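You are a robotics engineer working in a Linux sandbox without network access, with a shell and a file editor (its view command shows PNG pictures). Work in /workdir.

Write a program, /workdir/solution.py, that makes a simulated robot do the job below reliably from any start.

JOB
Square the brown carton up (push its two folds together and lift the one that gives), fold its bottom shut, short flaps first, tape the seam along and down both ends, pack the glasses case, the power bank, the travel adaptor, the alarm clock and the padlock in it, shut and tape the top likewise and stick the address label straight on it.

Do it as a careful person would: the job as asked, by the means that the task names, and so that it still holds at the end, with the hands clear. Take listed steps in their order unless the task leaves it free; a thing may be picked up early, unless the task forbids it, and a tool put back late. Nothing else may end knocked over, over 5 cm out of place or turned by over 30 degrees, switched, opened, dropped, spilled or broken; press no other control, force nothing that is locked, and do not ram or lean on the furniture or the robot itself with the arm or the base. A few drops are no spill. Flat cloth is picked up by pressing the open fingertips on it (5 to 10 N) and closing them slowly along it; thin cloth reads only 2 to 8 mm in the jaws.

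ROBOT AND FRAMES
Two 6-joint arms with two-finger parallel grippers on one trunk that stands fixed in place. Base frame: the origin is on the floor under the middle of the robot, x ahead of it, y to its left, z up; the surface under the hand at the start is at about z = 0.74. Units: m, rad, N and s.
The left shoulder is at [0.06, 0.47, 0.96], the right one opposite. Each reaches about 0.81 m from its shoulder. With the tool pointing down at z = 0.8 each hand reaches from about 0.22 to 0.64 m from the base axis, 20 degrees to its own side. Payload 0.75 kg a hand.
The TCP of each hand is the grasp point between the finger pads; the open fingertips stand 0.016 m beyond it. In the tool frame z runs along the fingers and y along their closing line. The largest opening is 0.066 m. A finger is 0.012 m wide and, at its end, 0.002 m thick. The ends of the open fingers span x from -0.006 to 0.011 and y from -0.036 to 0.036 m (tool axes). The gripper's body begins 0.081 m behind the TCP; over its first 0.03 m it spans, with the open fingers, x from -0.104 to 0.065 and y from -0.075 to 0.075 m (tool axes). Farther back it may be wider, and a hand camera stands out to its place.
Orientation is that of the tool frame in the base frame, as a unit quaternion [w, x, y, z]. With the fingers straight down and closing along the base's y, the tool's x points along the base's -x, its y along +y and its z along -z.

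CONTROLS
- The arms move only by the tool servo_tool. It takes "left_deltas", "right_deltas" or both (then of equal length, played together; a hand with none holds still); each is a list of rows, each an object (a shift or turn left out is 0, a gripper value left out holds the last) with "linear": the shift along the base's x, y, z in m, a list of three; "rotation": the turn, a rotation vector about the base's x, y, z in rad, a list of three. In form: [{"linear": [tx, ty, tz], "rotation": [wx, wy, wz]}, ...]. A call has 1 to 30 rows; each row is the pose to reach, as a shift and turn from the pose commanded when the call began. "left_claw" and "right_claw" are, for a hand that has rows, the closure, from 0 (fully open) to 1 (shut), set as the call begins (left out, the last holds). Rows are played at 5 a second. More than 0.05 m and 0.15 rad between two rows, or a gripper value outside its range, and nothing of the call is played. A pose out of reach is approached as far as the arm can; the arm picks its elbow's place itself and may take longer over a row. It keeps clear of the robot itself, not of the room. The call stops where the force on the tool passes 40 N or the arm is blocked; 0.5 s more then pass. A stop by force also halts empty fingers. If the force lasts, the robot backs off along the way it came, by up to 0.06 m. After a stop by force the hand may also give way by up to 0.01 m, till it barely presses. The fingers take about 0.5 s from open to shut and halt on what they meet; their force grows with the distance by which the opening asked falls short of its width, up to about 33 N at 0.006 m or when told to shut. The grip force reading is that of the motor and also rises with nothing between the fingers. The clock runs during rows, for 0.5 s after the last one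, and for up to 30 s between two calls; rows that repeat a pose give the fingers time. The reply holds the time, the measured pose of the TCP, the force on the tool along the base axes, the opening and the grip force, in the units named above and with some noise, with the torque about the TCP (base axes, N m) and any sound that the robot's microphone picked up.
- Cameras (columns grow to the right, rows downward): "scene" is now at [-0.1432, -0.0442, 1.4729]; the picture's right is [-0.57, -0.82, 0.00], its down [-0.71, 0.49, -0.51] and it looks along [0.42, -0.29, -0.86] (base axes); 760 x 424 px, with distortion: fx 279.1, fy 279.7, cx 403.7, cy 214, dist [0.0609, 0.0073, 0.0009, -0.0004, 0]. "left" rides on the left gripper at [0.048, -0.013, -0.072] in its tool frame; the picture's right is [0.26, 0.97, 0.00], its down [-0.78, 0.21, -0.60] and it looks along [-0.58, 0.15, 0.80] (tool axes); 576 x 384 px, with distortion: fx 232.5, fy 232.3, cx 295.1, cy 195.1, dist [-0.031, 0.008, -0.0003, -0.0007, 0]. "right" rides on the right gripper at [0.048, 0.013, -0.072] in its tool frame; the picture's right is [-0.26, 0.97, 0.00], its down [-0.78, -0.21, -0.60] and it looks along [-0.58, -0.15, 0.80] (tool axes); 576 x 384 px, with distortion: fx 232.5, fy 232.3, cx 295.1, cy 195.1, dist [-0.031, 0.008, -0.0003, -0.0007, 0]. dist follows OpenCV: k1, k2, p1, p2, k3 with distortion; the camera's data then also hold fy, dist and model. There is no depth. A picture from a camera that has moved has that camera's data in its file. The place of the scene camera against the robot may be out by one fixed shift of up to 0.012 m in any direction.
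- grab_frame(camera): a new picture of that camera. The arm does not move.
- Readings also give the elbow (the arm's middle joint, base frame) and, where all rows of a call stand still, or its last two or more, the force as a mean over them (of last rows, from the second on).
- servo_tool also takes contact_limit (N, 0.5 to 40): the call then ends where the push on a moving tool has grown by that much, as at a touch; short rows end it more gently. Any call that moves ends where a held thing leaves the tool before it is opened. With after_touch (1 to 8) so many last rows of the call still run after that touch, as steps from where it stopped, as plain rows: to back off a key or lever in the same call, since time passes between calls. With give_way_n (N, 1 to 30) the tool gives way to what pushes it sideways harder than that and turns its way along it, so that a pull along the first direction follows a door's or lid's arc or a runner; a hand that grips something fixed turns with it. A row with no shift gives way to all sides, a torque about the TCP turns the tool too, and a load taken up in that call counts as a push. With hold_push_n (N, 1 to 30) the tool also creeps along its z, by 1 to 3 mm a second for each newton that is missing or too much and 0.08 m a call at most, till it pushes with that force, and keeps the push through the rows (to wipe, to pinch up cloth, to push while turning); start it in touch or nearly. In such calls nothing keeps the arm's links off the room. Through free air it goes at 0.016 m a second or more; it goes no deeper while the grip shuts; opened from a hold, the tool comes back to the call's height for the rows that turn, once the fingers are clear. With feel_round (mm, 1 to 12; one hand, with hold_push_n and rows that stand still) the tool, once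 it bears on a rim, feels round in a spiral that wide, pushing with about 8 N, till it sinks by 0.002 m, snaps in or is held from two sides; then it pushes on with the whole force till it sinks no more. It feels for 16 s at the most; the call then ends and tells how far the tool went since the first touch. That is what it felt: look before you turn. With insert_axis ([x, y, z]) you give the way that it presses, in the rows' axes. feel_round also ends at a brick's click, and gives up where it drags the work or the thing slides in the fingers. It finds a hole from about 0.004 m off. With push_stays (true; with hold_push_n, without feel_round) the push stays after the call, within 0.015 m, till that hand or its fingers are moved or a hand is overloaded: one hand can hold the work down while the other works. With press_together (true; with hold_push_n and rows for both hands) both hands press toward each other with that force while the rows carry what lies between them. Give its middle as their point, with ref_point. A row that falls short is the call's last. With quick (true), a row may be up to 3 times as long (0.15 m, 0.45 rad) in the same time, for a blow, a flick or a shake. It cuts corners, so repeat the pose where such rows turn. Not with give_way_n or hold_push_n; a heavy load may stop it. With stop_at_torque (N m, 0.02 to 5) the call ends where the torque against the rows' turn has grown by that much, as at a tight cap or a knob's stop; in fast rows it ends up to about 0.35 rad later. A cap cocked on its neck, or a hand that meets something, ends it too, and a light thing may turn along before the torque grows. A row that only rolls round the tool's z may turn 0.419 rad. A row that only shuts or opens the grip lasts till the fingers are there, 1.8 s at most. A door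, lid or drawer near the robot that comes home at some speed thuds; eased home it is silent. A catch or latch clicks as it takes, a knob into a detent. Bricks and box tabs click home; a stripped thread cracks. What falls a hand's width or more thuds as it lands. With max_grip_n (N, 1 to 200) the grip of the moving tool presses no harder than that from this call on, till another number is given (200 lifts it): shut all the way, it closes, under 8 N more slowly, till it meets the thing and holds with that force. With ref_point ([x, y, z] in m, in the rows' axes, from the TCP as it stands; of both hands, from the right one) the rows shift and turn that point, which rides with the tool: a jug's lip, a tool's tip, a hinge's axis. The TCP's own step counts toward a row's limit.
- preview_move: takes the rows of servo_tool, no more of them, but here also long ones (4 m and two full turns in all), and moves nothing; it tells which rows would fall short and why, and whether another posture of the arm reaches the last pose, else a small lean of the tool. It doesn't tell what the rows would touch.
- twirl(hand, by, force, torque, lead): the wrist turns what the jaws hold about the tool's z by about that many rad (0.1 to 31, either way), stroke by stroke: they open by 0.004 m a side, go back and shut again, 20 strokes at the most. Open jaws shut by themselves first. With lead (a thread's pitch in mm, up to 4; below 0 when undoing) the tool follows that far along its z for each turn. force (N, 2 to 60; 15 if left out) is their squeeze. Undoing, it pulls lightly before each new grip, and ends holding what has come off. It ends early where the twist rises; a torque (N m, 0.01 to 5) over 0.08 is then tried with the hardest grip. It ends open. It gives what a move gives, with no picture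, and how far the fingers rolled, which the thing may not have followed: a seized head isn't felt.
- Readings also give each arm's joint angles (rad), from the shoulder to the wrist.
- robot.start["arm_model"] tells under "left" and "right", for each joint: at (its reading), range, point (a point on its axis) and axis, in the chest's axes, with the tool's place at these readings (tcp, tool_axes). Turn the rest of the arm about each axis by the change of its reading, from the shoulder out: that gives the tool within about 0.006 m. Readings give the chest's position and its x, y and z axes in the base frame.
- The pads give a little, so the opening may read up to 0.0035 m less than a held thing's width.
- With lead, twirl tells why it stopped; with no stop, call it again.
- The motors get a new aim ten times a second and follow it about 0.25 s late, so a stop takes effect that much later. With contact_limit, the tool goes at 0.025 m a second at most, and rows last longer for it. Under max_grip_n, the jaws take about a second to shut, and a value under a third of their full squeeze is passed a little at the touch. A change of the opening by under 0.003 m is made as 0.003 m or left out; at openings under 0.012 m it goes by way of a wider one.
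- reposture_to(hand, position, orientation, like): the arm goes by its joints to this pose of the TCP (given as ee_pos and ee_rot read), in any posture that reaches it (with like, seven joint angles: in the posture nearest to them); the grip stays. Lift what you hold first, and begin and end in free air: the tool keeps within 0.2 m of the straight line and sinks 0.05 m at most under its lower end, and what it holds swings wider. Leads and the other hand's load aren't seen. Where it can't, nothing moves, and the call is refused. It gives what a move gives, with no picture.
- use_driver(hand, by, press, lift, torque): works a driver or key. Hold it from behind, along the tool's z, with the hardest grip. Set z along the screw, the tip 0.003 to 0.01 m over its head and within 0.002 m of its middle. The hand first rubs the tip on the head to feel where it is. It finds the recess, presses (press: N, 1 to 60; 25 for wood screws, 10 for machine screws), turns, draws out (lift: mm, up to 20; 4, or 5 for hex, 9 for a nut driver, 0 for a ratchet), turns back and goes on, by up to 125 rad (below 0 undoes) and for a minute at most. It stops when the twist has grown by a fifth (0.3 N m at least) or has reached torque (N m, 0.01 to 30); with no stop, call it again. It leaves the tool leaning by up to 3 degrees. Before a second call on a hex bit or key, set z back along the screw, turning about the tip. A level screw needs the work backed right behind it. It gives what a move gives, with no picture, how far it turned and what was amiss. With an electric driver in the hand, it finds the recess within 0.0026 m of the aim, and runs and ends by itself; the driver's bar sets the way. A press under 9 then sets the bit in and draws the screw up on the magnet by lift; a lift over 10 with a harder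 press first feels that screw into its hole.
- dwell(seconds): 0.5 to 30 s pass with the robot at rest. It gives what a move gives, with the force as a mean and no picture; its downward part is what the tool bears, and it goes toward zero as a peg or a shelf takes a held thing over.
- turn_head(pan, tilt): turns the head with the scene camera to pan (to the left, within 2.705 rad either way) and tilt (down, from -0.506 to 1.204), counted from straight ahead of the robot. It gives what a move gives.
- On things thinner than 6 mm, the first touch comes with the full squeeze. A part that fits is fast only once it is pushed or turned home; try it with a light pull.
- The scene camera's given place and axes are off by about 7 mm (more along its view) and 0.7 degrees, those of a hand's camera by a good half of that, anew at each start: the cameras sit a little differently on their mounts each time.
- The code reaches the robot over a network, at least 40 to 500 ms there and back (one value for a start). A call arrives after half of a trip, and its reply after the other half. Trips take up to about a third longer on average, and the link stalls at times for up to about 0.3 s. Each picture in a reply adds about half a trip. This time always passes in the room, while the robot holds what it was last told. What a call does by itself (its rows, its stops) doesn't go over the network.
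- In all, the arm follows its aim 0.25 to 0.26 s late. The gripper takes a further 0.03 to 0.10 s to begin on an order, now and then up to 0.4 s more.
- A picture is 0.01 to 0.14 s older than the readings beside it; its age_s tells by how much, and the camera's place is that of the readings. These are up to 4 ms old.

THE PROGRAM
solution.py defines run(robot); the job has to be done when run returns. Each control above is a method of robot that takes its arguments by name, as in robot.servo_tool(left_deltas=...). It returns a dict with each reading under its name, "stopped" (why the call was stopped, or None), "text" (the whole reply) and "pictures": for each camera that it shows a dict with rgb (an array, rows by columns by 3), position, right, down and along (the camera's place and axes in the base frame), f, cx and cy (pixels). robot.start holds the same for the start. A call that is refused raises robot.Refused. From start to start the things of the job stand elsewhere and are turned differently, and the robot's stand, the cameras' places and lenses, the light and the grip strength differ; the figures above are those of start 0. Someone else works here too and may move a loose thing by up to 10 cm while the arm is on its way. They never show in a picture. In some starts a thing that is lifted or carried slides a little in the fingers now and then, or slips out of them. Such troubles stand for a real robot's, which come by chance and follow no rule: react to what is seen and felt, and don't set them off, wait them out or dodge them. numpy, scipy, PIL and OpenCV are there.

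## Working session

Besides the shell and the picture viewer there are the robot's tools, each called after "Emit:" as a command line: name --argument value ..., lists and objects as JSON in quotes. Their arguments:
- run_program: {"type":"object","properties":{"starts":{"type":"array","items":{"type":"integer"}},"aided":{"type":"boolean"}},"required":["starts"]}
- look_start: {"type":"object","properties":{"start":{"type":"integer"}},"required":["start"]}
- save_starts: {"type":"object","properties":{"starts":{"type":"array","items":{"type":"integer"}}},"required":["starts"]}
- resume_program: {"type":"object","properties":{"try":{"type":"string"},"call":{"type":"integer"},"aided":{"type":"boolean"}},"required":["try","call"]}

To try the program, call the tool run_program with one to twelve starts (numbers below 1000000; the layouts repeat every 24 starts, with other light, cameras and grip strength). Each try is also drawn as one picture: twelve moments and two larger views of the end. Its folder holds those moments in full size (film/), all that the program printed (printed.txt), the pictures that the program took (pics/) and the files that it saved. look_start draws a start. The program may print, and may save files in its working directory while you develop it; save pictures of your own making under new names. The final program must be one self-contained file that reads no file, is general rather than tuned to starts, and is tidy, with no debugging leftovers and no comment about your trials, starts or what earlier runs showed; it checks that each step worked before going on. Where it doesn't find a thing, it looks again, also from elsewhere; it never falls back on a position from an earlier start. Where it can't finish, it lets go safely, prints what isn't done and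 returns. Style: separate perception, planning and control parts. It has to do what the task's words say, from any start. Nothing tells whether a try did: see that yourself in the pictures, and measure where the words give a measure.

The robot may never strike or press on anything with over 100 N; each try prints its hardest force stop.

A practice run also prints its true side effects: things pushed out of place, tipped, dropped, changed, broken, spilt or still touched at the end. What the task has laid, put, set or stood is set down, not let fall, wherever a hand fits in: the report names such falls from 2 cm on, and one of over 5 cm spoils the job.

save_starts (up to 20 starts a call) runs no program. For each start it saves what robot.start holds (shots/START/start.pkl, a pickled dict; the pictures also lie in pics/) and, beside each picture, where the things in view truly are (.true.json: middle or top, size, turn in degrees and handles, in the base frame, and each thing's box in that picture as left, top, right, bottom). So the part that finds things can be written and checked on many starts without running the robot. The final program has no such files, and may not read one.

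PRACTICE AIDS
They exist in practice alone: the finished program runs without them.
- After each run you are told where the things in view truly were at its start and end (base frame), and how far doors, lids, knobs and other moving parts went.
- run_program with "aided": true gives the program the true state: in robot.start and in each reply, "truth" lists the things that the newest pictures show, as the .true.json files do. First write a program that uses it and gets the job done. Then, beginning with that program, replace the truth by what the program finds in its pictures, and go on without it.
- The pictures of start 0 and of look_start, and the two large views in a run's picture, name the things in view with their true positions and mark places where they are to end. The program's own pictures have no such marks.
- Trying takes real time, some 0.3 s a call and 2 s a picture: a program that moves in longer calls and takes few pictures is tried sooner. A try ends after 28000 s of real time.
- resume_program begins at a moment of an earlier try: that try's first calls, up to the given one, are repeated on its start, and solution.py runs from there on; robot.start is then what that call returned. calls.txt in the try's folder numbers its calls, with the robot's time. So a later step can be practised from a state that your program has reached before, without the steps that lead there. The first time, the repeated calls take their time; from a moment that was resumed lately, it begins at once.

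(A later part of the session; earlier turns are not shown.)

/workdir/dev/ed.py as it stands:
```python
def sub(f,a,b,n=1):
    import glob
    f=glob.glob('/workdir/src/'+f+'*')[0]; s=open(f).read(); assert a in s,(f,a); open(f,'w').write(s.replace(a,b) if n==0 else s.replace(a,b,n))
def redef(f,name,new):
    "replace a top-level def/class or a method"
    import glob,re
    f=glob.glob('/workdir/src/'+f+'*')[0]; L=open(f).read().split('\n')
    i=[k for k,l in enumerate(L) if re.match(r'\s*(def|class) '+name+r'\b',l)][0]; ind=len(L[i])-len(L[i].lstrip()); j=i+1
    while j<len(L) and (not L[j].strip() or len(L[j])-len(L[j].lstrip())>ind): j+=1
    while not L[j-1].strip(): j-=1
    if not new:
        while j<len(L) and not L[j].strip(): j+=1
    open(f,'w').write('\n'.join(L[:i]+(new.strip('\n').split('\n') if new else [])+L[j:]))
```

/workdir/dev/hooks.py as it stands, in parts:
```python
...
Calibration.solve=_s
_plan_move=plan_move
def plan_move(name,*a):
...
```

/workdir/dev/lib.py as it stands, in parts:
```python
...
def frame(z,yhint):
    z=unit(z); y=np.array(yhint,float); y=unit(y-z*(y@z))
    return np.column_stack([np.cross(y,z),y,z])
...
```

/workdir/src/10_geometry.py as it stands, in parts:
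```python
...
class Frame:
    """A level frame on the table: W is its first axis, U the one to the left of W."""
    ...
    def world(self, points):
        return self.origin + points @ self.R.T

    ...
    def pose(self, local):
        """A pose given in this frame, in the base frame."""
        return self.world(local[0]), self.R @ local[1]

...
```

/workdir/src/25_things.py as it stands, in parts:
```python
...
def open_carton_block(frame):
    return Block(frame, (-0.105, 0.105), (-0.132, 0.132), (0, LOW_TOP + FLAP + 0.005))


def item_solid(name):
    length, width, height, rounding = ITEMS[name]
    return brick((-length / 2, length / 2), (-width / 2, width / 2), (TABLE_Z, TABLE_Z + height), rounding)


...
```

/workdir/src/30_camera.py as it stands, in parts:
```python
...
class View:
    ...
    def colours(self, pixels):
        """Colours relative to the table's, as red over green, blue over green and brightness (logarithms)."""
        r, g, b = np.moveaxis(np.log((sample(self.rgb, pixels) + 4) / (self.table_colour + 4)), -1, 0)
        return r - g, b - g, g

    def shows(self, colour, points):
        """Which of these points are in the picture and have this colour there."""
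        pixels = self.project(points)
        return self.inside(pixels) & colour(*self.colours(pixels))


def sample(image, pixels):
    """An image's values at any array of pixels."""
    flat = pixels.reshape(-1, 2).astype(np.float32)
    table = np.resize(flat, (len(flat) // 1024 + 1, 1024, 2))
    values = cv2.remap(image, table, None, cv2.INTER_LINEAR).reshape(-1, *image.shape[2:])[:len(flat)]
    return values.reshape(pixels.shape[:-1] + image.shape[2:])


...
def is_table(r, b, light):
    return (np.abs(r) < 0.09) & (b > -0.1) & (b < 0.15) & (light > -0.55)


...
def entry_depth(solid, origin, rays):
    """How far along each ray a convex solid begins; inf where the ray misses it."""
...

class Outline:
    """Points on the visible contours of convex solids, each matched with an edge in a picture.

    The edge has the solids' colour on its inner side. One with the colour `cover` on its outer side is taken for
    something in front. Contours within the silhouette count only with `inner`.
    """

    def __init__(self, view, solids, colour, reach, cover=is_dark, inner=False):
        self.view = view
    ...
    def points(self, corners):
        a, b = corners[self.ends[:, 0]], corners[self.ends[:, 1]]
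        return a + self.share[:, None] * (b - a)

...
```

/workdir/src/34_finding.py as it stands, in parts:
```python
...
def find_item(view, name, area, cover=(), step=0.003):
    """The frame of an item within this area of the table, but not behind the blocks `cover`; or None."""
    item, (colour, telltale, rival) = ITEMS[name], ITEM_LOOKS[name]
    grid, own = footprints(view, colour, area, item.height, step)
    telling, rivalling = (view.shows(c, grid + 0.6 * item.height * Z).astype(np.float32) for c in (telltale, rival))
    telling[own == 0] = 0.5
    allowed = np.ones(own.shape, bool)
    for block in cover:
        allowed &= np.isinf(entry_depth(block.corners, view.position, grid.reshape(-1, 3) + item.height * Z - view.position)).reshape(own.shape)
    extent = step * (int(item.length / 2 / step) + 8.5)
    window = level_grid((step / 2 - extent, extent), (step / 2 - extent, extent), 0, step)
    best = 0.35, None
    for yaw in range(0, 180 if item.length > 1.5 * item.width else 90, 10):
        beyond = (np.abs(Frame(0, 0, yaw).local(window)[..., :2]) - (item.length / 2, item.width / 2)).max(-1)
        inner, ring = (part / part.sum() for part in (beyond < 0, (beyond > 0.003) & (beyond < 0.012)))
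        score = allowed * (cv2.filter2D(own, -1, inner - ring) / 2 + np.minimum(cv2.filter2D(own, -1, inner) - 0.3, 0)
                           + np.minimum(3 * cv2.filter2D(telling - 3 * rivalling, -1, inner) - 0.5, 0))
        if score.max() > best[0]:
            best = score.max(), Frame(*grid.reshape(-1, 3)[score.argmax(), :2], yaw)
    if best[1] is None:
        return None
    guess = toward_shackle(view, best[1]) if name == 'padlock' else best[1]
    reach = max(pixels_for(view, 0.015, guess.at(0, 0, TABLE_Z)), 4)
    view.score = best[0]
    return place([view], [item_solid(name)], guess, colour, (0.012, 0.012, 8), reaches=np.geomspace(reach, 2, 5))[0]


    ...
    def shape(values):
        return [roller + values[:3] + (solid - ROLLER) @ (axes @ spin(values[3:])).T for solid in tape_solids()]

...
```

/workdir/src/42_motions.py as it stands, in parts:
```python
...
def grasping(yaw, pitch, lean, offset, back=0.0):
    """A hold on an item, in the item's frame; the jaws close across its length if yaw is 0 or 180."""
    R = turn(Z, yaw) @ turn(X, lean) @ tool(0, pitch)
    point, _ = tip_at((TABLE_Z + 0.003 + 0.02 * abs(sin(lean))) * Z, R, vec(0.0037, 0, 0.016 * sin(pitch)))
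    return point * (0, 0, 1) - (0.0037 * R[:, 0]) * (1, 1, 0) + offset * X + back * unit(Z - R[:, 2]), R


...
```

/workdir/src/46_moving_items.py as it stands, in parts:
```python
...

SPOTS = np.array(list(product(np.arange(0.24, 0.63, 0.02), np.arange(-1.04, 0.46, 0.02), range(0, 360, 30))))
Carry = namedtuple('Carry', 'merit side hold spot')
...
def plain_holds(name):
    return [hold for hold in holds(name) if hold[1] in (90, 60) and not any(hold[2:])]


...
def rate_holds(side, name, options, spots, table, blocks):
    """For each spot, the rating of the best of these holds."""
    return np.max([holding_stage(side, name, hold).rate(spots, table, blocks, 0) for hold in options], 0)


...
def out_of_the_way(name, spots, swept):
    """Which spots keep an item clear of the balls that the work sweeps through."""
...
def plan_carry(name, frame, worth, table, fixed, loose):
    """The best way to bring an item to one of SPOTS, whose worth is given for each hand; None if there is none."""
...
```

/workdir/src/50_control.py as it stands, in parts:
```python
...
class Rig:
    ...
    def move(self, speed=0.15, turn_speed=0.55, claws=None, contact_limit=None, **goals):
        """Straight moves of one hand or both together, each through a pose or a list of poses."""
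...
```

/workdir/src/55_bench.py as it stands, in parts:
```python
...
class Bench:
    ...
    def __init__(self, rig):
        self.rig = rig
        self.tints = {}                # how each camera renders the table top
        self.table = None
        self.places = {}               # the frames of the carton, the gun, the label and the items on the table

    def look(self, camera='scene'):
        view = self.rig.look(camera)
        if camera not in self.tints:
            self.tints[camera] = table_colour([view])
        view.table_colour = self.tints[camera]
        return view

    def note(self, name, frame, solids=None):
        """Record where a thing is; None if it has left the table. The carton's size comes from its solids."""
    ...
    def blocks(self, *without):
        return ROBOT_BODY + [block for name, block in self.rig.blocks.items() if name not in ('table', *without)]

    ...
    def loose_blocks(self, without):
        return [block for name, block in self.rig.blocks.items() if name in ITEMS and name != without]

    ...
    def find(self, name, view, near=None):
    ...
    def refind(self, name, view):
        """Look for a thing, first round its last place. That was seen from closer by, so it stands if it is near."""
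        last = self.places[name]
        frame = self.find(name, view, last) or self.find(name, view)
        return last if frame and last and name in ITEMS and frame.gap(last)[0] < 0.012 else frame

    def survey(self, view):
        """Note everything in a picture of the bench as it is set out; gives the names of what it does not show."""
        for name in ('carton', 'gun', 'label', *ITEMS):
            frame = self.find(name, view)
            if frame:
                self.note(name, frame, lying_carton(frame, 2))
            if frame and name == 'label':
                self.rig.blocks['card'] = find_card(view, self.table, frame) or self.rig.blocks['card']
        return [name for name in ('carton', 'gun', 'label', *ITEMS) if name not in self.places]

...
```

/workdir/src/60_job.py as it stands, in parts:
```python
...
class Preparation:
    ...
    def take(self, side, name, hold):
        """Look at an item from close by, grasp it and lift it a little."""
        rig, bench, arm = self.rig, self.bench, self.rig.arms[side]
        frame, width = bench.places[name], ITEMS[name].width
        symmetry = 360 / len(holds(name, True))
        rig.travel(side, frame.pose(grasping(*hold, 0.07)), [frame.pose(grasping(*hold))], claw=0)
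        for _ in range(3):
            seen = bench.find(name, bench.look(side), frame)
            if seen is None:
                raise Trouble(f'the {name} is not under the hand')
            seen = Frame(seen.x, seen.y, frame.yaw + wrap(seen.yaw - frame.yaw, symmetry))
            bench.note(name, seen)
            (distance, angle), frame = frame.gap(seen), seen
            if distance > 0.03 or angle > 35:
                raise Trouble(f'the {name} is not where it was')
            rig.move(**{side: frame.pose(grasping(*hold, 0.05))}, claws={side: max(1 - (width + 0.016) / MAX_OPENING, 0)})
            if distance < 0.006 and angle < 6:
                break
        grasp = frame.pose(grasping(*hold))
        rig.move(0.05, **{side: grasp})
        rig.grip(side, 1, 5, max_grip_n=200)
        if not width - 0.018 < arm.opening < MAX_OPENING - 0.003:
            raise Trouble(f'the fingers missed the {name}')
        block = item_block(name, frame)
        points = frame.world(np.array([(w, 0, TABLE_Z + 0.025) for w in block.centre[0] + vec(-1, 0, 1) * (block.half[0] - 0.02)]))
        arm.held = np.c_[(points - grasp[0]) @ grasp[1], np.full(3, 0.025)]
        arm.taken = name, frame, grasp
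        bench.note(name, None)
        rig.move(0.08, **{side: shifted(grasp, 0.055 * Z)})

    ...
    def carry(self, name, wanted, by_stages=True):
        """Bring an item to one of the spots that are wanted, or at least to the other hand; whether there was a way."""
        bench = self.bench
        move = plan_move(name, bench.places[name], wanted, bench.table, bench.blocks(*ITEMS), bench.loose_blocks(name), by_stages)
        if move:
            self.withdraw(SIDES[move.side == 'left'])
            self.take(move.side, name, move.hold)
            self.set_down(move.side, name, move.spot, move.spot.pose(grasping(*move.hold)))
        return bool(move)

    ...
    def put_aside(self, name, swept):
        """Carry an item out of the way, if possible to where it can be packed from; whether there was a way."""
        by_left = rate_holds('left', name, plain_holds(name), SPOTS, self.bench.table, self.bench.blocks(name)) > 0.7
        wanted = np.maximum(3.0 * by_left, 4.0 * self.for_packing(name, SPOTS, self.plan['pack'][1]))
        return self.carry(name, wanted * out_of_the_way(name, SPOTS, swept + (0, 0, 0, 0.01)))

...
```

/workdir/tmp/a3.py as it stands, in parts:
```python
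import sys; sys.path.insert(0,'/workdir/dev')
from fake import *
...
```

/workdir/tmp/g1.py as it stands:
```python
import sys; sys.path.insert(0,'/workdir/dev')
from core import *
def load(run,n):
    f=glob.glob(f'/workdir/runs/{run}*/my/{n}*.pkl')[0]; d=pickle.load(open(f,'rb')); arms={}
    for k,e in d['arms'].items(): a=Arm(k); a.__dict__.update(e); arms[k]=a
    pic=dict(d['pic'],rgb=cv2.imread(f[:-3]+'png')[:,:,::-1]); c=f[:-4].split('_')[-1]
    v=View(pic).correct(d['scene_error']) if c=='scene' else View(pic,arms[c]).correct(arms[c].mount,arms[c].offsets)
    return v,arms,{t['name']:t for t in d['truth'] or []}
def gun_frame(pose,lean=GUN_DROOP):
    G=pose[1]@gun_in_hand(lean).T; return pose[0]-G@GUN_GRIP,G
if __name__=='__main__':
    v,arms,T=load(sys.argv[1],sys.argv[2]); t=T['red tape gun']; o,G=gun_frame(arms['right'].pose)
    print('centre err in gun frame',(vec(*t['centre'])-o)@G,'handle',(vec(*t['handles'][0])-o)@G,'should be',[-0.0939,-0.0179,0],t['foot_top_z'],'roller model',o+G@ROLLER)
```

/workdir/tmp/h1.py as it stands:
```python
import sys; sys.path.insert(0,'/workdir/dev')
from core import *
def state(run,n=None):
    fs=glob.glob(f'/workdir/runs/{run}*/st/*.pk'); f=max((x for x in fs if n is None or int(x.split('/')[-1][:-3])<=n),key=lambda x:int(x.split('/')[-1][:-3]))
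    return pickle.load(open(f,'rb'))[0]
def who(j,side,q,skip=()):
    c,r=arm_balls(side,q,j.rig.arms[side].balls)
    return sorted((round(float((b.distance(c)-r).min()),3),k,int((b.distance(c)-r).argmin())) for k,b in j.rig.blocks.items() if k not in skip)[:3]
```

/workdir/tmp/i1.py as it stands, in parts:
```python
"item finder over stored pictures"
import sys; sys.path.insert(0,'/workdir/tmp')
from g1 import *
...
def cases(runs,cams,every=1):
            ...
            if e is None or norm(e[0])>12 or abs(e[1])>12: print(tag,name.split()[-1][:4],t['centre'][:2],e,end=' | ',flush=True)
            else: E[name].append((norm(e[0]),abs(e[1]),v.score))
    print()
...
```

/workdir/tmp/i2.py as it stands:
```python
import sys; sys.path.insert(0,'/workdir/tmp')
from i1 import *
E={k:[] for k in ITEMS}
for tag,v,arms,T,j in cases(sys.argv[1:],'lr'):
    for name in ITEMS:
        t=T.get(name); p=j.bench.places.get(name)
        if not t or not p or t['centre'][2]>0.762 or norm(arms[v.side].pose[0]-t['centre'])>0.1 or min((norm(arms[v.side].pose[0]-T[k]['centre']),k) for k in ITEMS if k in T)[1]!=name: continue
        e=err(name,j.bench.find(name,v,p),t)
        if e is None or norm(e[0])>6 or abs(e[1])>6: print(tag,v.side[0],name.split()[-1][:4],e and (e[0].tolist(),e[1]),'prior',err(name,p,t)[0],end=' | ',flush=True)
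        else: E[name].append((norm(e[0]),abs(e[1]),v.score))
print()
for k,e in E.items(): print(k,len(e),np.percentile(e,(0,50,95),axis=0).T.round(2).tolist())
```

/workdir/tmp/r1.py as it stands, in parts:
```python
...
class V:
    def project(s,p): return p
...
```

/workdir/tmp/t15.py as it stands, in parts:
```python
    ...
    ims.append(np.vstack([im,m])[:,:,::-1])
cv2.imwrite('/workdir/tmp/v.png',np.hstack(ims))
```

```bash
cd /workdir; cat > tmp/e1.py <<'E'
import sys; sys.path.insert(0,'/workdir/dev')
from ed import *
sub('34',"""    allowed = np.ones(own.shape, bool)
    for block in cover:
        allowed &= np.isinf(entry_depth(block.corners, view.position, grid.reshape(-1, 3) + item.height * Z - view.position)).reshape(own.shape)
""","""    allowed = in_sight(view.position, grid + item.height * Z, cover)
""")
sub('30',"class Outline:",'''def in_sight(eye, points, blocks):
    """Which points are not behind one of the blocks."""
    depths = [entry_depth(block.corners, eye, points.reshape(-1, 3) - eye).reshape(points.shape[:-1]) for block in blocks]
    return np.min([np.full(points.shape[:-1], np.inf)] + depths, 0) > 1


class Outline:''')
E
python3 tmp/e1.py; time python3 tmp/i1.py 112 113 | cut -c1-2500
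```

```text
112.16:096 cloc [0.585, -0.164] (array([ 4, 12]), 0) | 112.16:110 cloc [0.585, -0.164] (array([ 4, 12]), 1) | 112.3:065 padl [0.603, 0.049] (array([ -6, -15]), 21) | 112.3:079 padl [0.603, 0.049] (array([ -7, -14]), 21) | 112.3:112 padl [0.603, 0.049] (array([ -1, -23]), 27) | 112.3:126 padl [0.603, 0.049] (array([ -4, -14]), 27) | 113.1:107 padl [0.289, -1.009] (array([ 12, -28]), 17) | 113.1:123 padl [0.289, -1.009] (array([23, -8]), -6) | 113.2:065 bank [0.393, -0.936] (array([15,  6]), 1) | 113.2:065 padl [0.636, -0.128] (array([-7, 10]), 1) | 113.2:079 bank [0.393, -0.936] (array([14,  5]), 1) | 113.2:093 bank [0.393, -0.936] (array([15,  6]), 1) | 113.2:107 bank [0.393, -0.936] (array([15,  6]), 1) | 113.2:121 bank [0.393, -0.936] (array([15,  6]), 1) | 113.2:137 bank [0.393, -0.936] (array([15,  6]), 1) | 113.4:066 padl [0.472, -0.101] (array([  9, -23]), 25) | 113.5:065 bank [0.256, -0.941] None | 113.5:081 bank [0.256, -0.941] None | 113.5:095 bank [0.256, -0.941] None | 113.5:121 bank [0.256, -0.941] None | 113.7:081 padl [0.385, -0.78] (array([-12, -24]), 40) | 
glasses case 54 [[1.0, 4.0, 7.21], [0.0, 1.0, 2.0], [0.84, 0.87, 0.9]]
power bank 52 [[2.0, 5.0, 8.25], [0.0, 0.0, 2.0], [0.51, 0.67, 0.75]]
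travel adaptor 66 [[1.0, 5.1, 7.95], [0.0, 1.0, 4.0], [0.83, 0.92, 0.99]]
alarm clock 67 [[1.0, 5.39, 8.19], [0.0, 1.0, 7.1], [0.68, 0.92, 0.96]]
padlock 64 [[1.0, 5.19, 10.2], [0.0, 3.5, 6.85], [0.46, 0.78, 0.81]]
real	1m45.937s
user	2m0.957s
sys	0m5.084s
```

```bash
cd /workdir; cat > tmp/a1.py <<'E'
import sys; sys.path.insert(0,'/workdir/tmp')
from i1 import *
want=dict.fromkeys(['112.3:065','112.3:112','113.4:066','113.7:081','113.2:065','112.16:580'],'padlock'); want['112.16:096']='alarm clock'
rows=[[],[]]
for tag,v,arms,T,j in cases(['112_start16','112_start3','113_start2','113_start4','113_start7'],'slr'):
    if tag not in want: continue
    name=want[tag]; t=T.get(name); c=v.project(vec(*t['centre'])).round().astype(int); S,h=(8,16) if v.side is None else (1,128)
    x0,y0=c-h; pix=np.stack(np.meshgrid(x0+(np.arange(2*h*S)+0.5)/S-0.5,y0+(np.arange(2*h*S)+0.5)/S-0.5),-1)
    im=np.ascontiguousarray(sample(v.rgb,pix)[:,:,::-1].astype(np.uint8)); m=np.zeros_like(im); vals=v.colours(pix)
    m[...,1]=ITEM_LOOKS[name][0](*vals)*200; m[...,2]=ITEM_LOOKS[name][1](*vals)*255; m[...,0]=is_table(*vals)*150
    f=j.bench.find(name,v,Frame(*t['centre'][:2],0)); print(tag,f,t['centre'],t['yaw'])
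    P=lambda p:((v.project(p)-(x0,y0)+0.5)*S).astype(np.int32)
    cv2.polylines(im,[cv2.convexHull(P(f.world(item_solid(name)))),P(f.world(np.array([(0,0,0.75),(0.04,0,0.75)])))],True,(0,0,255),1)
    cv2.putText(im,tag,(2,12),0,0.45,(0,0,0),1); rows[0].append(im); rows[1].append(m)
cv2.imwrite('tmp/v.png',np.vstack([np.hstack(r) for r in rows]))
E
python3 tmp/a1.py
```

```text
112.16:096 (0.5974, -0.1682, 0.2) [0.585, -0.164, 0.762] -90.0
112.16:580 (0.4815, 0.1071, 113.6) [0.478, 0.123, 0.749] 16.0
112.3:065 (0.5926, 0.0634, 345.9) [0.603, 0.049, 0.749] -107.0
112.3:112 (0.5928, 0.0635, 345.9) [0.603, 0.049, 0.749] -107.0
113.2:065 (0.6415, -0.1330, 196.6) [0.636, -0.128, 0.749] 106.0
113.4:066 (0.4840, -0.1037, 154.7) [0.472, -0.101, 0.749] 58.0
113.7:081 (0.4006, -0.7807, 309.7) [0.385, -0.78, 0.749] 90.0
```

View /workdir/tmp/v.png

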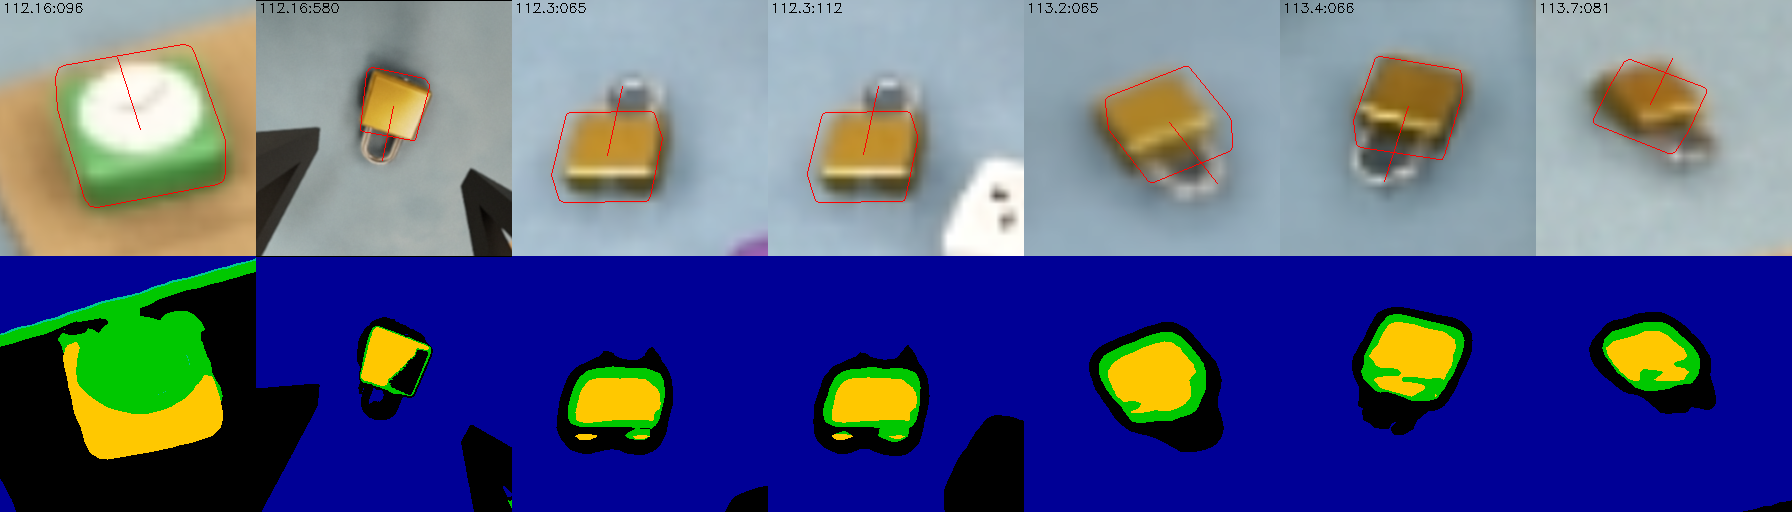

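```bash
cd /workdir; cat > tmp/e1.py <<'E'
import sys; sys.path.insert(0,'/workdir/dev')
from ed import *
sub('34',"    view.score = best[0]\n","")
sub('55',"""        view.table_colour = self.tints[camera]
        return view""","""        view.table_colour = self.tints[camera]
        if camera == 'scene':
            self.overview = view
        return view""")
sub('55',"        self.table = None\n","        self.table = None\n        self.overview = None           # the scene camera's latest picture\n")
sub('55',"frame.gap(last)[0] < 0.012","frame.gap(last)[0] < 0.025")
sub('55',"    def survey(self, view):",'''    def in_view(self, *blocks):
        """Which of SPOTS the scene camera sees, past the robot, the feeder, the carton and these blocks."""
        view, blocks = self.overview, [self.rig.blocks['feeder'], self.rig.blocks['carton'], *blocks]
        points = SPOTS * (1, 1, 0) + (TABLE_Z + 0.015) * Z + 0.025 * np.array([X, -X, Y, -Y])[:, None]
        return (in_sight(view.position, points, blocks) & ~view.shows(is_dark, points)).all(0)

    def survey(self, view):''')
sub('46',"np.arange(-1.04, 0.46, 0.02)","np.arange(-0.98, 0.46, 0.02)")
redef('46','plan_move','''
def plan_move(name, frame, wanted, usable, table, fixed, loose, by_stages):
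    """A carry to a usable spot that is wanted or, by stages, to one from which the other hand can go on; or None."""
    carry = plan_carry(name, frame, dict.fromkeys(SIDES, wanted * usable), table, fixed, loose)
    if carry or not by_stages:
        return carry
    worth = {side: 3.0 * usable * (rate_holds(other, name, plain_holds(name), SPOTS, table, fixed + loose) > 0.7)
             for side, other in (SIDES, SIDES[::-1])}
    return plan_carry(name, frame, worth, table, fixed, loose)
''')
sub('60',"move = plan_move(name, bench.places[name], wanted, bench.table, bench.blocks(*ITEMS), bench.loose_blocks(name), by_stages)","move = plan_move(name, bench.places[name], wanted, bench.in_view(), bench.table, bench.blocks(*ITEMS),\n                         bench.loose_blocks(name), by_stages)")
sub('60',"        return self.carry(name, wanted * out_of_the_way(name, SPOTS, swept + (0, 0, 0, 0.01)))","""        wanted *= self.bench.in_view(open_carton_block(self.plan['pack'][1]))
        return self.carry(name, wanted * out_of_the_way(name, SPOTS, swept + (0, 0, 0, 0.01)))""")
sub('60',"""        for _ in range(3):
            seen = bench.find(name, bench.look(side), frame)""","""        for look in range(4):
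            seen = bench.find(name, bench.look(side), frame)""")
sub('60',"""            rig.move(**{side: frame.pose(grasping(*hold, 0.05))}, claws={side: max(1 - (width + 0.016) / MAX_OPENING, 0)})
            if distance < 0.006 and angle < 6:
                break
        grasp = frame.pose(grasping(*hold))
        rig.move(0.05, **{side: grasp})
""","""            if look and distance < 0.005 and angle < 6:
                break
            rig.move(**{side: frame.pose(grasping(*hold, 0.05))}, claws={side: max(1 - (width + 0.016) / MAX_OPENING, 0)})
        grasp = frame.pose(grasping(*hold))
        rig.move(0.05, **{side: [frame.pose(grasping(*hold, 0.04)), grasp]})
""")
E
python3 tmp/e1.py; sed -i 's/,v.score))/))/' tmp/i1.py tmp/i2.py
cat > tmp/a1.py <<'E'
import sys; sys.path.insert(0,'/workdir/tmp')
from i1 import *
ims=[]
for tag,v,arms,T,j in cases(['113_start5'],'s'):
    j.bench.overview=v; m=j.bench.in_view(open_carton_block(j.plan['pack'][1])); im=cv2.resize(v.rgb[:,:,::-1].astype(np.uint8),None,fx=2,fy=2)
    for s,k in zip(SPOTS[::12],m[::12]): cv2.circle(im,(v.project(vec(s[0],s[1],0.74))*2).astype(int),1,(0,255,0) if k else (0,0,255),-1)
    cv2.imwrite('tmp/v.png',im[150:750,350:1450]); break
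E
python3 tmp/a1.py; for s in 1 3 4 5; do grep -h FIT runs/113_start$s/log.txt | uniq -f2| cut -c1-170 | tail -n 6; echo; done
```

```text
FIT 180 (0.3502, -0.2875, 13.6) [1.9] | T [0.356, -0.286, 0.742] yaw 14.0 tilt 0 back=178
FIT 189 (0.3473, -0.2909, 13.8) [24.9] | T [0.352, -0.29, 0.742] yaw 14.0 tilt 0 left=25.6 back=154.4
FIT 197 (0.3678, -0.3384, 15.8) [117.3] | T [0.372, -0.335, 0.742] yaw 16.0 tilt 0 left=116.3 back=63.7
FIT 206 (0.3683, -0.3353, 15.9) [102.4] | T [0.373, -0.334, 0.742] yaw 16.0 tilt 0 back=77.8
FIT 209 (0.3683, -0.3354, 16.0) [102.4] | T [0.373, -0.334, 0.742] yaw 16.0 tilt 0 back=77.8
    r=_fc(s,*a,**k); print('FIT',Dev.n,s.places['carton'],np.round(r,1),'| T',ctruth()); return r

FIT 279 (0.4146, -0.2563, 29.6) [90.1 89.6 90.  89.6 90.3] | T [0.324, -0.31, 0.886] yaw 30.0 tilt 90 leftB=90 frontB=90.2 left=90 backB=90.2 back=90 frontT=2.7 backT=-1.
FIT 355 (0.4195, -0.2556, 30.9) [90.  88.6 90.  88.8 90.1] | T [0.33, -0.31, 0.886] yaw 31.0 tilt 90 frontB=90.1
FIT 366 (0.4195, -0.2557, 30.9) [89.9 88.3 90.  88.8 90.1] | T [0.33, -0.31, 0.886] yaw 31.0 tilt 90 frontB=90.1 rightB=89.9
FIT 370 (0.4195, -0.2557, 30.9) [90.  88.6 90.  88.7 90.1] | T [0.33, -0.31, 0.886] yaw 31.0 tilt 90 frontB=90.1 rightB=89.9
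FIT 386 (0.4317, -0.2516, 13.6) [90.3 87.3 90.  87.7 90.1] | T [0.331, -0.279, 0.886] yaw 14.0 tilt 90 frontB=90.1 rightB=89.9 right=89.9
    r=_fc(s,*a,**k); print('FIT',Dev.n,s.places['carton'],np.round(r,1),'| T',ctruth()); return r

FIT 135 (0.3884, -0.2268, 21.8) [25.2] | T [0.387, -0.229, 0.742] yaw 22.0 tilt 0 left=24.8 back=155.2
FIT 143 (0.4243, -0.2829, 25.3) [121.4] | T [0.423, -0.287, 0.742] yaw 25.0 tilt 0 left=121.7 back=58.3
FIT 152 (0.4477, -0.2763, 31.7) [95.9] | T [0.445, -0.279, 0.742] yaw 32.0 tilt 0 
FIT 155 (0.4478, -0.2764, 31.7) [96.] | T [0.445, -0.279, 0.742] yaw 32.0 tilt 0 
FIT 169 (0.4478, -0.2763, 31.7) [95.9] | T [0.445, -0.279, 0.742] yaw 32.0 tilt 0 
FIT 197 (0.4479, -0.2764, 31.7) [96.] | T [0.445, -0.279, 0.742] yaw 32.0 tilt 0 

FIT 316 (0.4290, -0.2448, 29.0) [90.3 90.  90.  90.7 90.4] | T [0.341, -0.297, 0.886] yaw 29.0 tilt 90 leftB=90 frontB=90.2 left=89.9 backB=90.2 back=90.1 frontT=1.8 righ
FIT 341 (0.4396, -0.2294, 26.4) [90.1 40.2 80.8 43.4 81.8] | T [0.349, -0.276, 0.886] yaw 26.0 tilt 90 frontB=52.8
FIT 344 (0.4392, -0.2294, 26.5) [90.1 40.5 84.6 42.  82.4] | T [0.349, -0.276, 0.886] yaw 26.0 tilt 90 frontB=52.8
FIT 360 (0.4201, -0.2557, 30.0) [89.8 43.7 83.  40.1 82. ] | T [0.333, -0.307, 0.886] yaw 30.0 tilt 90 frontB=52.7 rightB=87.8
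FIT 367 (0.4222, -0.2538, 29.9) [90.3 90.4 90.  40.1 90. ] | T [0.338, -0.305, 0.886] yaw 30.0 tilt 90 leftB=90 frontB=90.2 left=89.9 backB=52.6 back=90.1 frontT=-2.3 bac
FIT 376 (0.4202, -0.2556, 29.4) [90.3 90.1 90.  90.3 90.4] | T [0.332, -0.308, 0.886] yaw 30.0 tilt 90 leftB=90 frontB=90.2 left=89.9 backB=90.2 back=90.1 frontT=1.4 righ
Traceback (most recent call last):
  File "/workdir/tmp/a1.py", line 5, in <module>
    j.bench.overview=v; m=j.bench.in_view(open_carton_block(j.plan['pack'][1])); im=cv2.resize(v.rgb[:,:,::-1].astype(np.uint8),None,fx=2,fy=2)
                                                            ~~~~~~^^^^^^^^
KeyError: 'pack'
```

View /workdir/tmp/v.png

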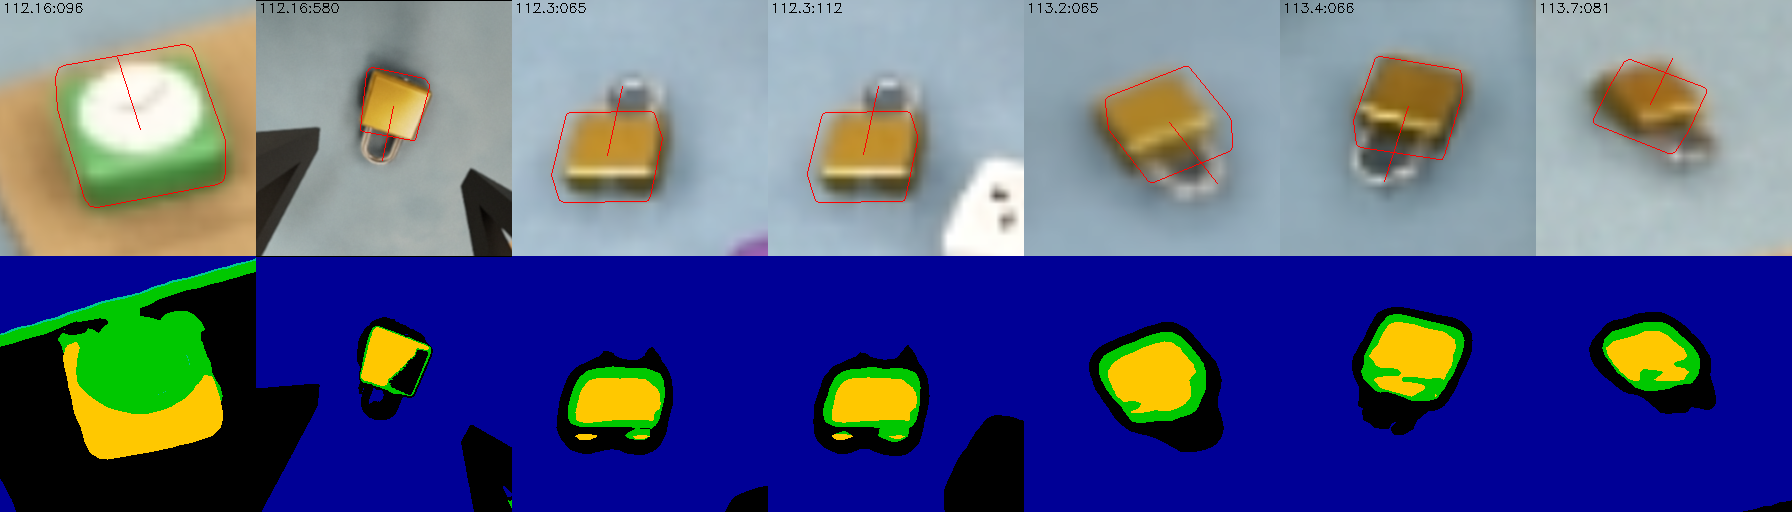

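```bash
cd /workdir; sed -i "s/    j.bench.overview=v;/    if not j.plan: continue\n    j.bench.overview=v;/; s#tmp/v.png#tmp/w.png#" tmp/a1.py; python3 tmp/a1.py; cat > dev/mv.py <<'E'
"dev/mv.py RUN cols x0,y0,x1,y1 start:pic ... : pictures of several starts"
import cv2,numpy as np,sys,glob
run,cols,crop=sys.argv[1],int(sys.argv[2]),list(map(int,sys.argv[3].split(','))); ims=[]
for a in sys.argv[4:]:
    s,n=a.split(':'); f=(glob.glob(f'/workdir/runs/{run}_start{s}/my/{n}*.png') if n.isdigit() else [n])[0]; i=cv2.imread(f)
    if 'scene' in f: i=i[crop[1]:crop[3],crop[0]:crop[2]]
    i=cv2.resize(i,(510,340),interpolation=cv2.INTER_CUBIC); cv2.putText(i,a,(5,18),0,0.6,(0,0,255),2); ims.append(i)
ims+=[ims[0]*0]*(-len(ims)%cols)
cv2.imwrite('/workdir/tmp/v.png',np.vstack([np.hstack(ims[k:k+cols]) for k in range(0,len(ims),cols)]))
E
python3 dev/mv.py 113 3 260,100,620,340 0:tmp/w.png 1:209 1:225 3:386 3:405 4:155; sed -n '/STEP 5/,/STEP 6/p' runs/113_start1/log.txt | cut -c1-110; grep -c . runs/113_start1/log.txt
```

```text
STEP 5 stand it up 206 t=528 cpu=85
[207 t=531] l p=[0.176 0.616 1.089] e=[ 1  0 -1] re=[0 0 0] f=[3 2 2] op=0.0659
[208 t=532] r p=[ 0.176 -0.616  1.089] e=[ 1 -1 -1] re=[0 0 0] f=[ 4 -3  2] op=0.0659
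FIT 209 (0.3683, -0.3354, 16.0) [102.4] | T [0.373, -0.334, 0.742] yaw 16.0 tilt 0 back=77.8
[210 t=540] l p=[ 0.408 -0.088  0.902] e=[99 53 37] re=[ 3  8 11] f=[-5  8  5] op=0.0659
[211 t=541] l p=[ 0.305 -0.142  0.868] e=[-3 -1  3] re=[0 0 0] f=[-3  8  7] op=0.0659
[212 t=548] r p=[ 0.409 -0.481  0.87 ] e=[-1  0  1] re=[0 0 0] f=[-8  3  4] op=0.0659
[213 t=550] l p=[ 0.32  -0.173  0.87 ] e=[2 1 5] re=[-1  0  0] f=[-5 15  8] op=0.0659
[213 t=550] r p=[ 0.401 -0.455  0.871] e=[ 0 -7  2] re=[ 0  0 -1] f=[ 9 -8 -8] op=0.0659
[214 t=551] l p=[ 0.32  -0.175  0.871] e=[2 0 6] re=[-1  0  0] f=[-6 17  5] op=0.0659
[214 t=551] r p=[ 0.401 -0.452  0.871] e=[ 0 -4  3] re=[ 0  0 -1] f=[  3 -10  -5] op=0.0659
[215 t=552] l p=[ 0.319 -0.174  0.882] e=[ 1  0 -3] re=[0 0 0] f=[  5  -6 -14] op=0.0659
[215 t=552] r p=[ 0.401 -0.451  0.889] e=[ 0 -4  0] re=[0 0 0] f=[ 10 -12  -8] op=0.0659
[216 t=554] l p=[ 0.329 -0.171  0.926] e=[ 0  0 -3] re=[ 0 -1  0] f=[  4  -8 -12] op=0.0659
[216 t=554] r p=[ 0.413 -0.448  0.932] e=[ 0 -4  1] re=[ 0 -1 -1] f=[ 3 -7 -7] op=0.0659
[217 t=555] l p=[ 0.336 -0.148  0.945] e=[-3 -2  1] re=[ 0 -1  0] f=[ 3 -6 -9] op=0.0659
[217 t=555] r p=[ 0.432 -0.421  0.945] e=[ 0 -5  1] re=[ 0  0 -1] f=[-6 -6  2] op=0.0659
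[218 t=557] l p=[ 0.346 -0.124  0.931] e=[-1 -2  9] re=[-1 -2  0] f=[ 2 -2 -2] op=0.0659
[218 t=557] r p=[ 0.451 -0.395  0.926] e=[ 2 -7  6] re=[ 1 -1 -1] f=[-3 -8  8] op=0.0652
[219 t=558] l p=[ 0.358 -0.098  0.916] e=[ 8  0 16] re=[-1 -1  1] f=[-2  4  7] op=0.0659
[219 t=558] r p=[ 0.464 -0.37   0.905] e=[ 4 -9  8] re=[ 1 -1 -1] f=[-2 -9 11] op=0.0648
[220 t=559] l p=[ 0.36  -0.098  0.909] e=[10  1 22] re=[-3  0  1] f=[-7 18 12] op=0.0659
[220 t=559] r p=[ 0.465 -0.37   0.892] e=[ 5 -9  9] re=[ 1 -1 -1] f=[-2 -9 10] op=0.0648
[221 t=561] l p=[ 0.357 -0.097  0.897] e=[ 7  1 10] re=[-1 -1  1] f=[0 0 4] op=0.0659
[221 t=561] r p=[ 0.463 -0.37   0.886] e=[ 3 -8  3] re=[ 0  0 -1] f=[-5 -2  6] op=0.0657
[222 t=563] l p=[ 0.336 -0.066  0.886] e=[-1  0  0] re=[0 0 0] f=[ 5 -9 -8] op=0.0659
[222 t=563] r p=[ 0.473 -0.394  0.885] e=[0 0 2] re=[0 0 0] f=[-10   3   5] op=0.0659
STEP 6 fold the bottom 222 t=563 cpu=87
300
```

View /workdir/tmp/v.png

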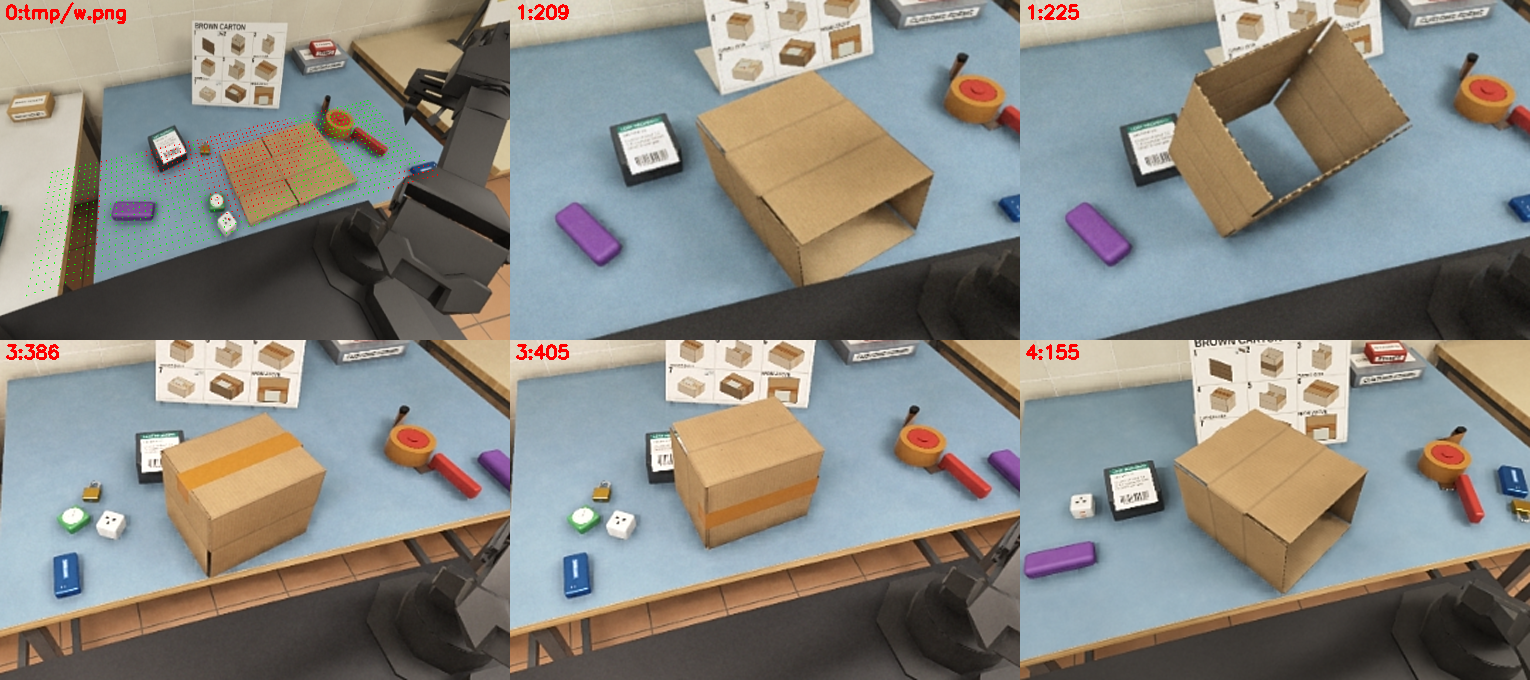

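```bash
cd /workdir; sed -n '/STEP 3/,/STEP 5/p' runs/113_start4/log.txt | grep -v '0.17. -\?0.61' | cut -c1-100 | tail -n +8; sed -n '/STEP 4/,/WHERE/p' runs/113_start5/log.txt | cut -c1-130 | tail -12;  grep -h -A1 FIT runs/113_start[356]/log.txt | grep -E "FIT.*\[[0-9.]+\] " | cut -c1-100
```

```text
STEP 4 square the carton up 123 t=307 cpu=71
FIT 126 (0.3826, -0.2260, 18.1) [2.5] | T  
[127 t=316] r p=[ 0.489 -0.553  0.801] e=[-1  1  0] re=[0 0 0] f=[-10   2   3] op=0.0
[128 t=322] l p=[ 0.312 -0.086  0.797] e=[-3 -2  3] re=[0 0 0] f=[-4 11  5] op=0.0
[129 t=324] l p=[ 0.313 -0.084  0.758] e=[-2  0  3] re=[0 0 0] f=[-4 13 13] op=0.0
[129 t=324] r p=[ 0.491 -0.554  0.762] e=[1 0 1] re=[0 0 0] f=[ 1 -1  4] op=0.0
[130 t=325] l p=[ 0.32  -0.103  0.758] e=[-1  0  4] re=[0 0 0] f=[-8 20 16] op=0.0
[130 t=325] r p=[ 0.485 -0.536  0.761] e=[ 1 -1  0] re=[0 0 0] f=[12 -3 -6] op=0.0
[131 t=328] l p=[ 0.32  -0.107  0.758] e=[-1 -4  4] re=[ 0  0 -1] f=[-8 29  9] op=0.0
[131 t=328] r p=[ 0.484 -0.538  0.763] e=[ 0 -3  2] re=[ 0  0 -1] f=[ 15 -18  -6] op=0.0
[132 t=329] l p=[ 0.32  -0.107  0.758] e=[-1 -4  4] re=[-1  0 -1] f=[-9 31 10] op=0.0
[132 t=329] r p=[ 0.48  -0.538  0.781] e=[-3 -5  1] re=[ 0  1 -1] f=[ 10 -18  -4] op=0.0
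[133 t=330] l p=[ 0.32  -0.108  0.758] e=[-1 -5  4] re=[-1  0 -1] f=[-4 16  7] op=0.0
[133 t=330] r p=[ 0.479 -0.535  0.801] e=[-3 -6  1] re=[ 0  1 -1] f=[ 11 -14  -4] op=0.0
[134 t=331] l p=[ 0.319 -0.108  0.758] e=[-1 -5  4] re=[-1  0  0] f=[-3  6  7] op=0.0
[134 t=331] r p=[ 0.478 -0.522  0.837] e=[ 0 -5  1] re=[ 0  0 -1] f=[ 12 -11  -2] op=0.0
FIT 135 (0.3884, -0.2268, 21.8) [25.2] | T [0.387, -0.229, 0.742] yaw 22.0 tilt 0 left=24.8 back=155
[136 t=334] l p=[ 0.319 -0.108  0.758] e=[-2 -5  4] re=[-1  0 -1] f=[-1  4  7] op=0.0
[136 t=334] r p=[ 0.466 -0.482  0.895] e=[ 1 -6  2] re=[ 0  0 -1] f=[12 -5  2] op=0.0
[137 t=336] l p=[ 0.319 -0.108  0.758] e=[-2 -5  4] re=[-1  0 -1] f=[-1  4  6] op=0.0
[137 t=336] r p=[ 0.452 -0.44   0.928] e=[ 2 -6  4] re=[ 0 -1 -1] f=[ 7 -5  5] op=0.0
[138 t=338] l p=[ 0.319 -0.108  0.758] e=[-2 -5  4] re=[-1  0 -1] f=[0 3 5] op=0.0
[138 t=338] r p=[ 0.436 -0.39   0.948] e=[ 1 -2  4] re=[ 0 -1  0] f=[-4 -8  7] op=0.0
[139 t=339] l p=[ 0.319 -0.108  0.758] e=[-2 -5  4] re=[-1  0 -1] f=[-3  7  6] op=0.0
[139 t=339] r p=[ 0.421 -0.345  0.954] e=[0 0 4] re=[0 0 0] f=[-6 -8 -2] op=0.0
[140 t=340] l p=[ 0.319 -0.108  0.758] e=[-2 -5  4] re=[-1  0 -1] f=[-3 10  5] op=0.0
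[140 t=340] r p=[ 0.414 -0.325  0.947] e=[-2  5  3] re=[0 0 0] f=[5 0 4] op=0.0
[141 t=341] l p=[ 0.319 -0.108  0.758] e=[-2 -5  4] re=[-1  0 -1] f=[0 0 5] op=0.0
[141 t=341] r p=[ 0.411 -0.316  0.928] e=[-3  7 -2] re=[0 0 1] f=[2 2 9] op=0.0
[142 t=344] l p=[ 0.296 -0.029  0.774] e=[ 0 -2  0] re=[1 0 0] f=[  3 -10  -9] op=0.0
FIT 143 (0.4243, -0.2829, 25.3) [121.4] | T [0.423, -0.287, 0.742] yaw 25.0 tilt 0 left=121.7 back=5
[144 t=348] r p=[ 0.427 -0.277  0.899] e=[ 12 -14  16] re=[ 0 -2 -2] f=[-2 -9 35] op=0.0
[146 t=373] r p=[ 0.448 -0.33   0.939] e=[-1  4  0] re=[0 0 0] f=[ 3  2 -2] op=0.0
[147 t=380] r p=[ 0.485 -0.412  0.951] e=[-8 16  0] re=[0 0 0] f=[-10  -2  -1] op=0.0
[148 t=382] r p=[ 0.493 -0.428  0.951] e=[0 0 0] re=[0 0 0] f=[-10  -2  -1] op=0.0
[149 t=382] r p=[ 0.494 -0.428  0.979] e=[ 1  0 -2] re=[0 0 0] f=[ 0  0 -6] op=0.0
FIT 152 (0.4477, -0.2763, 31.7) [95.9] | T [0.445, -0.279, 0.742] yaw 32.0 tilt 0 
STEP 5 stand it up 152 t=394 cpu=76
[149 t=356] l p=[ 0.334 -0.13   0.754] e=[2 0 0] re=[0 0 0] f=[-4 14  3] op=0.0
[149 t=356] r p=[ 0.387 -0.385  0.95 ] e=[-2  1 -1] re=[0 0 0] f=[-7 -7 -2] op=0.0
[150 t=358] l p=[ 0.328 -0.134  0.754] e=[-4 -4  0] re=[ 0  0 -1] f=[-2  5  4] op=0.0
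[150 t=358] r p=[ 0.385 -0.365  0.943] e=[-1  4 -1] re=[0 0 0] f=[7 1 2] op=0.0
[151 t=358] l p=[ 0.328 -0.134  0.754] e=[-5 -4 -1] re=[ 0  0 -1] f=[-1 -1  3] op=0.0
[151 t=358] r p=[ 0.384 -0.357  0.929] e=[-2  6 -1] re=[0 0 0] f=[2 1 9] op=0.0
[152 t=361] l p=[ 0.321 -0.052  0.774] e=[ 0 -1 -1] re=[0 0 0] f=[  2 -12  -8] op=0.0
FIT 153 (0.3768, -0.3329, 8.8) [121.9] | T [0.375, -0.333, 0.742] yaw 8.0 tilt 0 left=121 back=59 frontT=1.1
[154 t=365] r p=[ 0.377 -0.326  0.9  ] e=[  3 -15  17] re=[-1  0  0] f=[-2 -1 -2] op=0.0
   >> 154 stopped in row 13 (right hand): the force on the tool passed its limit at 49 N (the readings are from after the stop); t
square: stopped in row 13 (right hand): the force on the tool passed its limit at 49 N (the readings are from after the stop); the
WHERE 154 Stopped attempt:19 square:56 overbend:89 move:170 play:152
FIT 147 (0.3906, -0.2398, 2.4) [2.1] | T [0.388, -0.244, 0.742] yaw 2.0 tilt 0 back=178
FIT 156 (0.3912, -0.2414, 2.2) [24.2] | T [0.387, -0.245, 0.742] yaw 2.0 tilt 0 left=25.1 back=154.9
FIT 164 (0.3958, -0.2890, 6.5) [115.5] | T [0.392, -0.294, 0.742] yaw 6.0 tilt 0 left=115.7 back=64.
FIT 173 (0.3979, -0.2868, 5.5) [102.1] | T [0.394, -0.291, 0.742] yaw 6.0 tilt 0 
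FIT 176 (0.3979, -0.2870, 5.6) [102.1] | T [0.394, -0.291, 0.742] yaw 6.0 tilt 0 
FIT 136 (0.3715, -0.2620, 7.9) [1.7] | T [0.371, -0.264, 0.742] yaw 7.0 tilt 0 back=178
FIT 145 (0.3712, -0.2643, 7.8) [25.] | T [0.37, -0.266, 0.742] yaw 7.0 tilt 0 left=25.9 back=154.1
FIT 153 (0.3768, -0.3329, 8.8) [121.9] | T [0.375, -0.333, 0.742] yaw 8.0 tilt 0 left=121 back=59 fr
FIT 166 (0.3714, -0.3382, 9.0) [95.3] | T [0.371, -0.341, 0.742] yaw 9.0 tilt 0 back=84.8
FIT 169 (0.3713, -0.3381, 9.0) [95.3] | T [0.371, -0.341, 0.742] yaw 9.0 tilt 0 back=84.8
FIT 168 (0.4220, -0.1747, 2.4) [2.] | T [0.424, -0.179, 0.742] yaw 2.0 tilt 0 
FIT 177 (0.4208, -0.1745, 2.9) [24.9] | T [0.423, -0.179, 0.742] yaw 3.0 tilt 0 back=154.7 left=25.3
FIT 185 (0.4237, -0.2323, 5.1) [118.1] | T [0.425, -0.236, 0.742] yaw 5.0 tilt 0 back=62.5 left=117.
FIT 194 (0.4261, -0.2265, 4.5) [102.6] | T [0.428, -0.23, 0.742] yaw 4.0 tilt 0 
FIT 197 (0.4262, -0.2267, 4.5) [102.6] | T [0.428, -0.23, 0.742] yaw 4.0 tilt 0 
```

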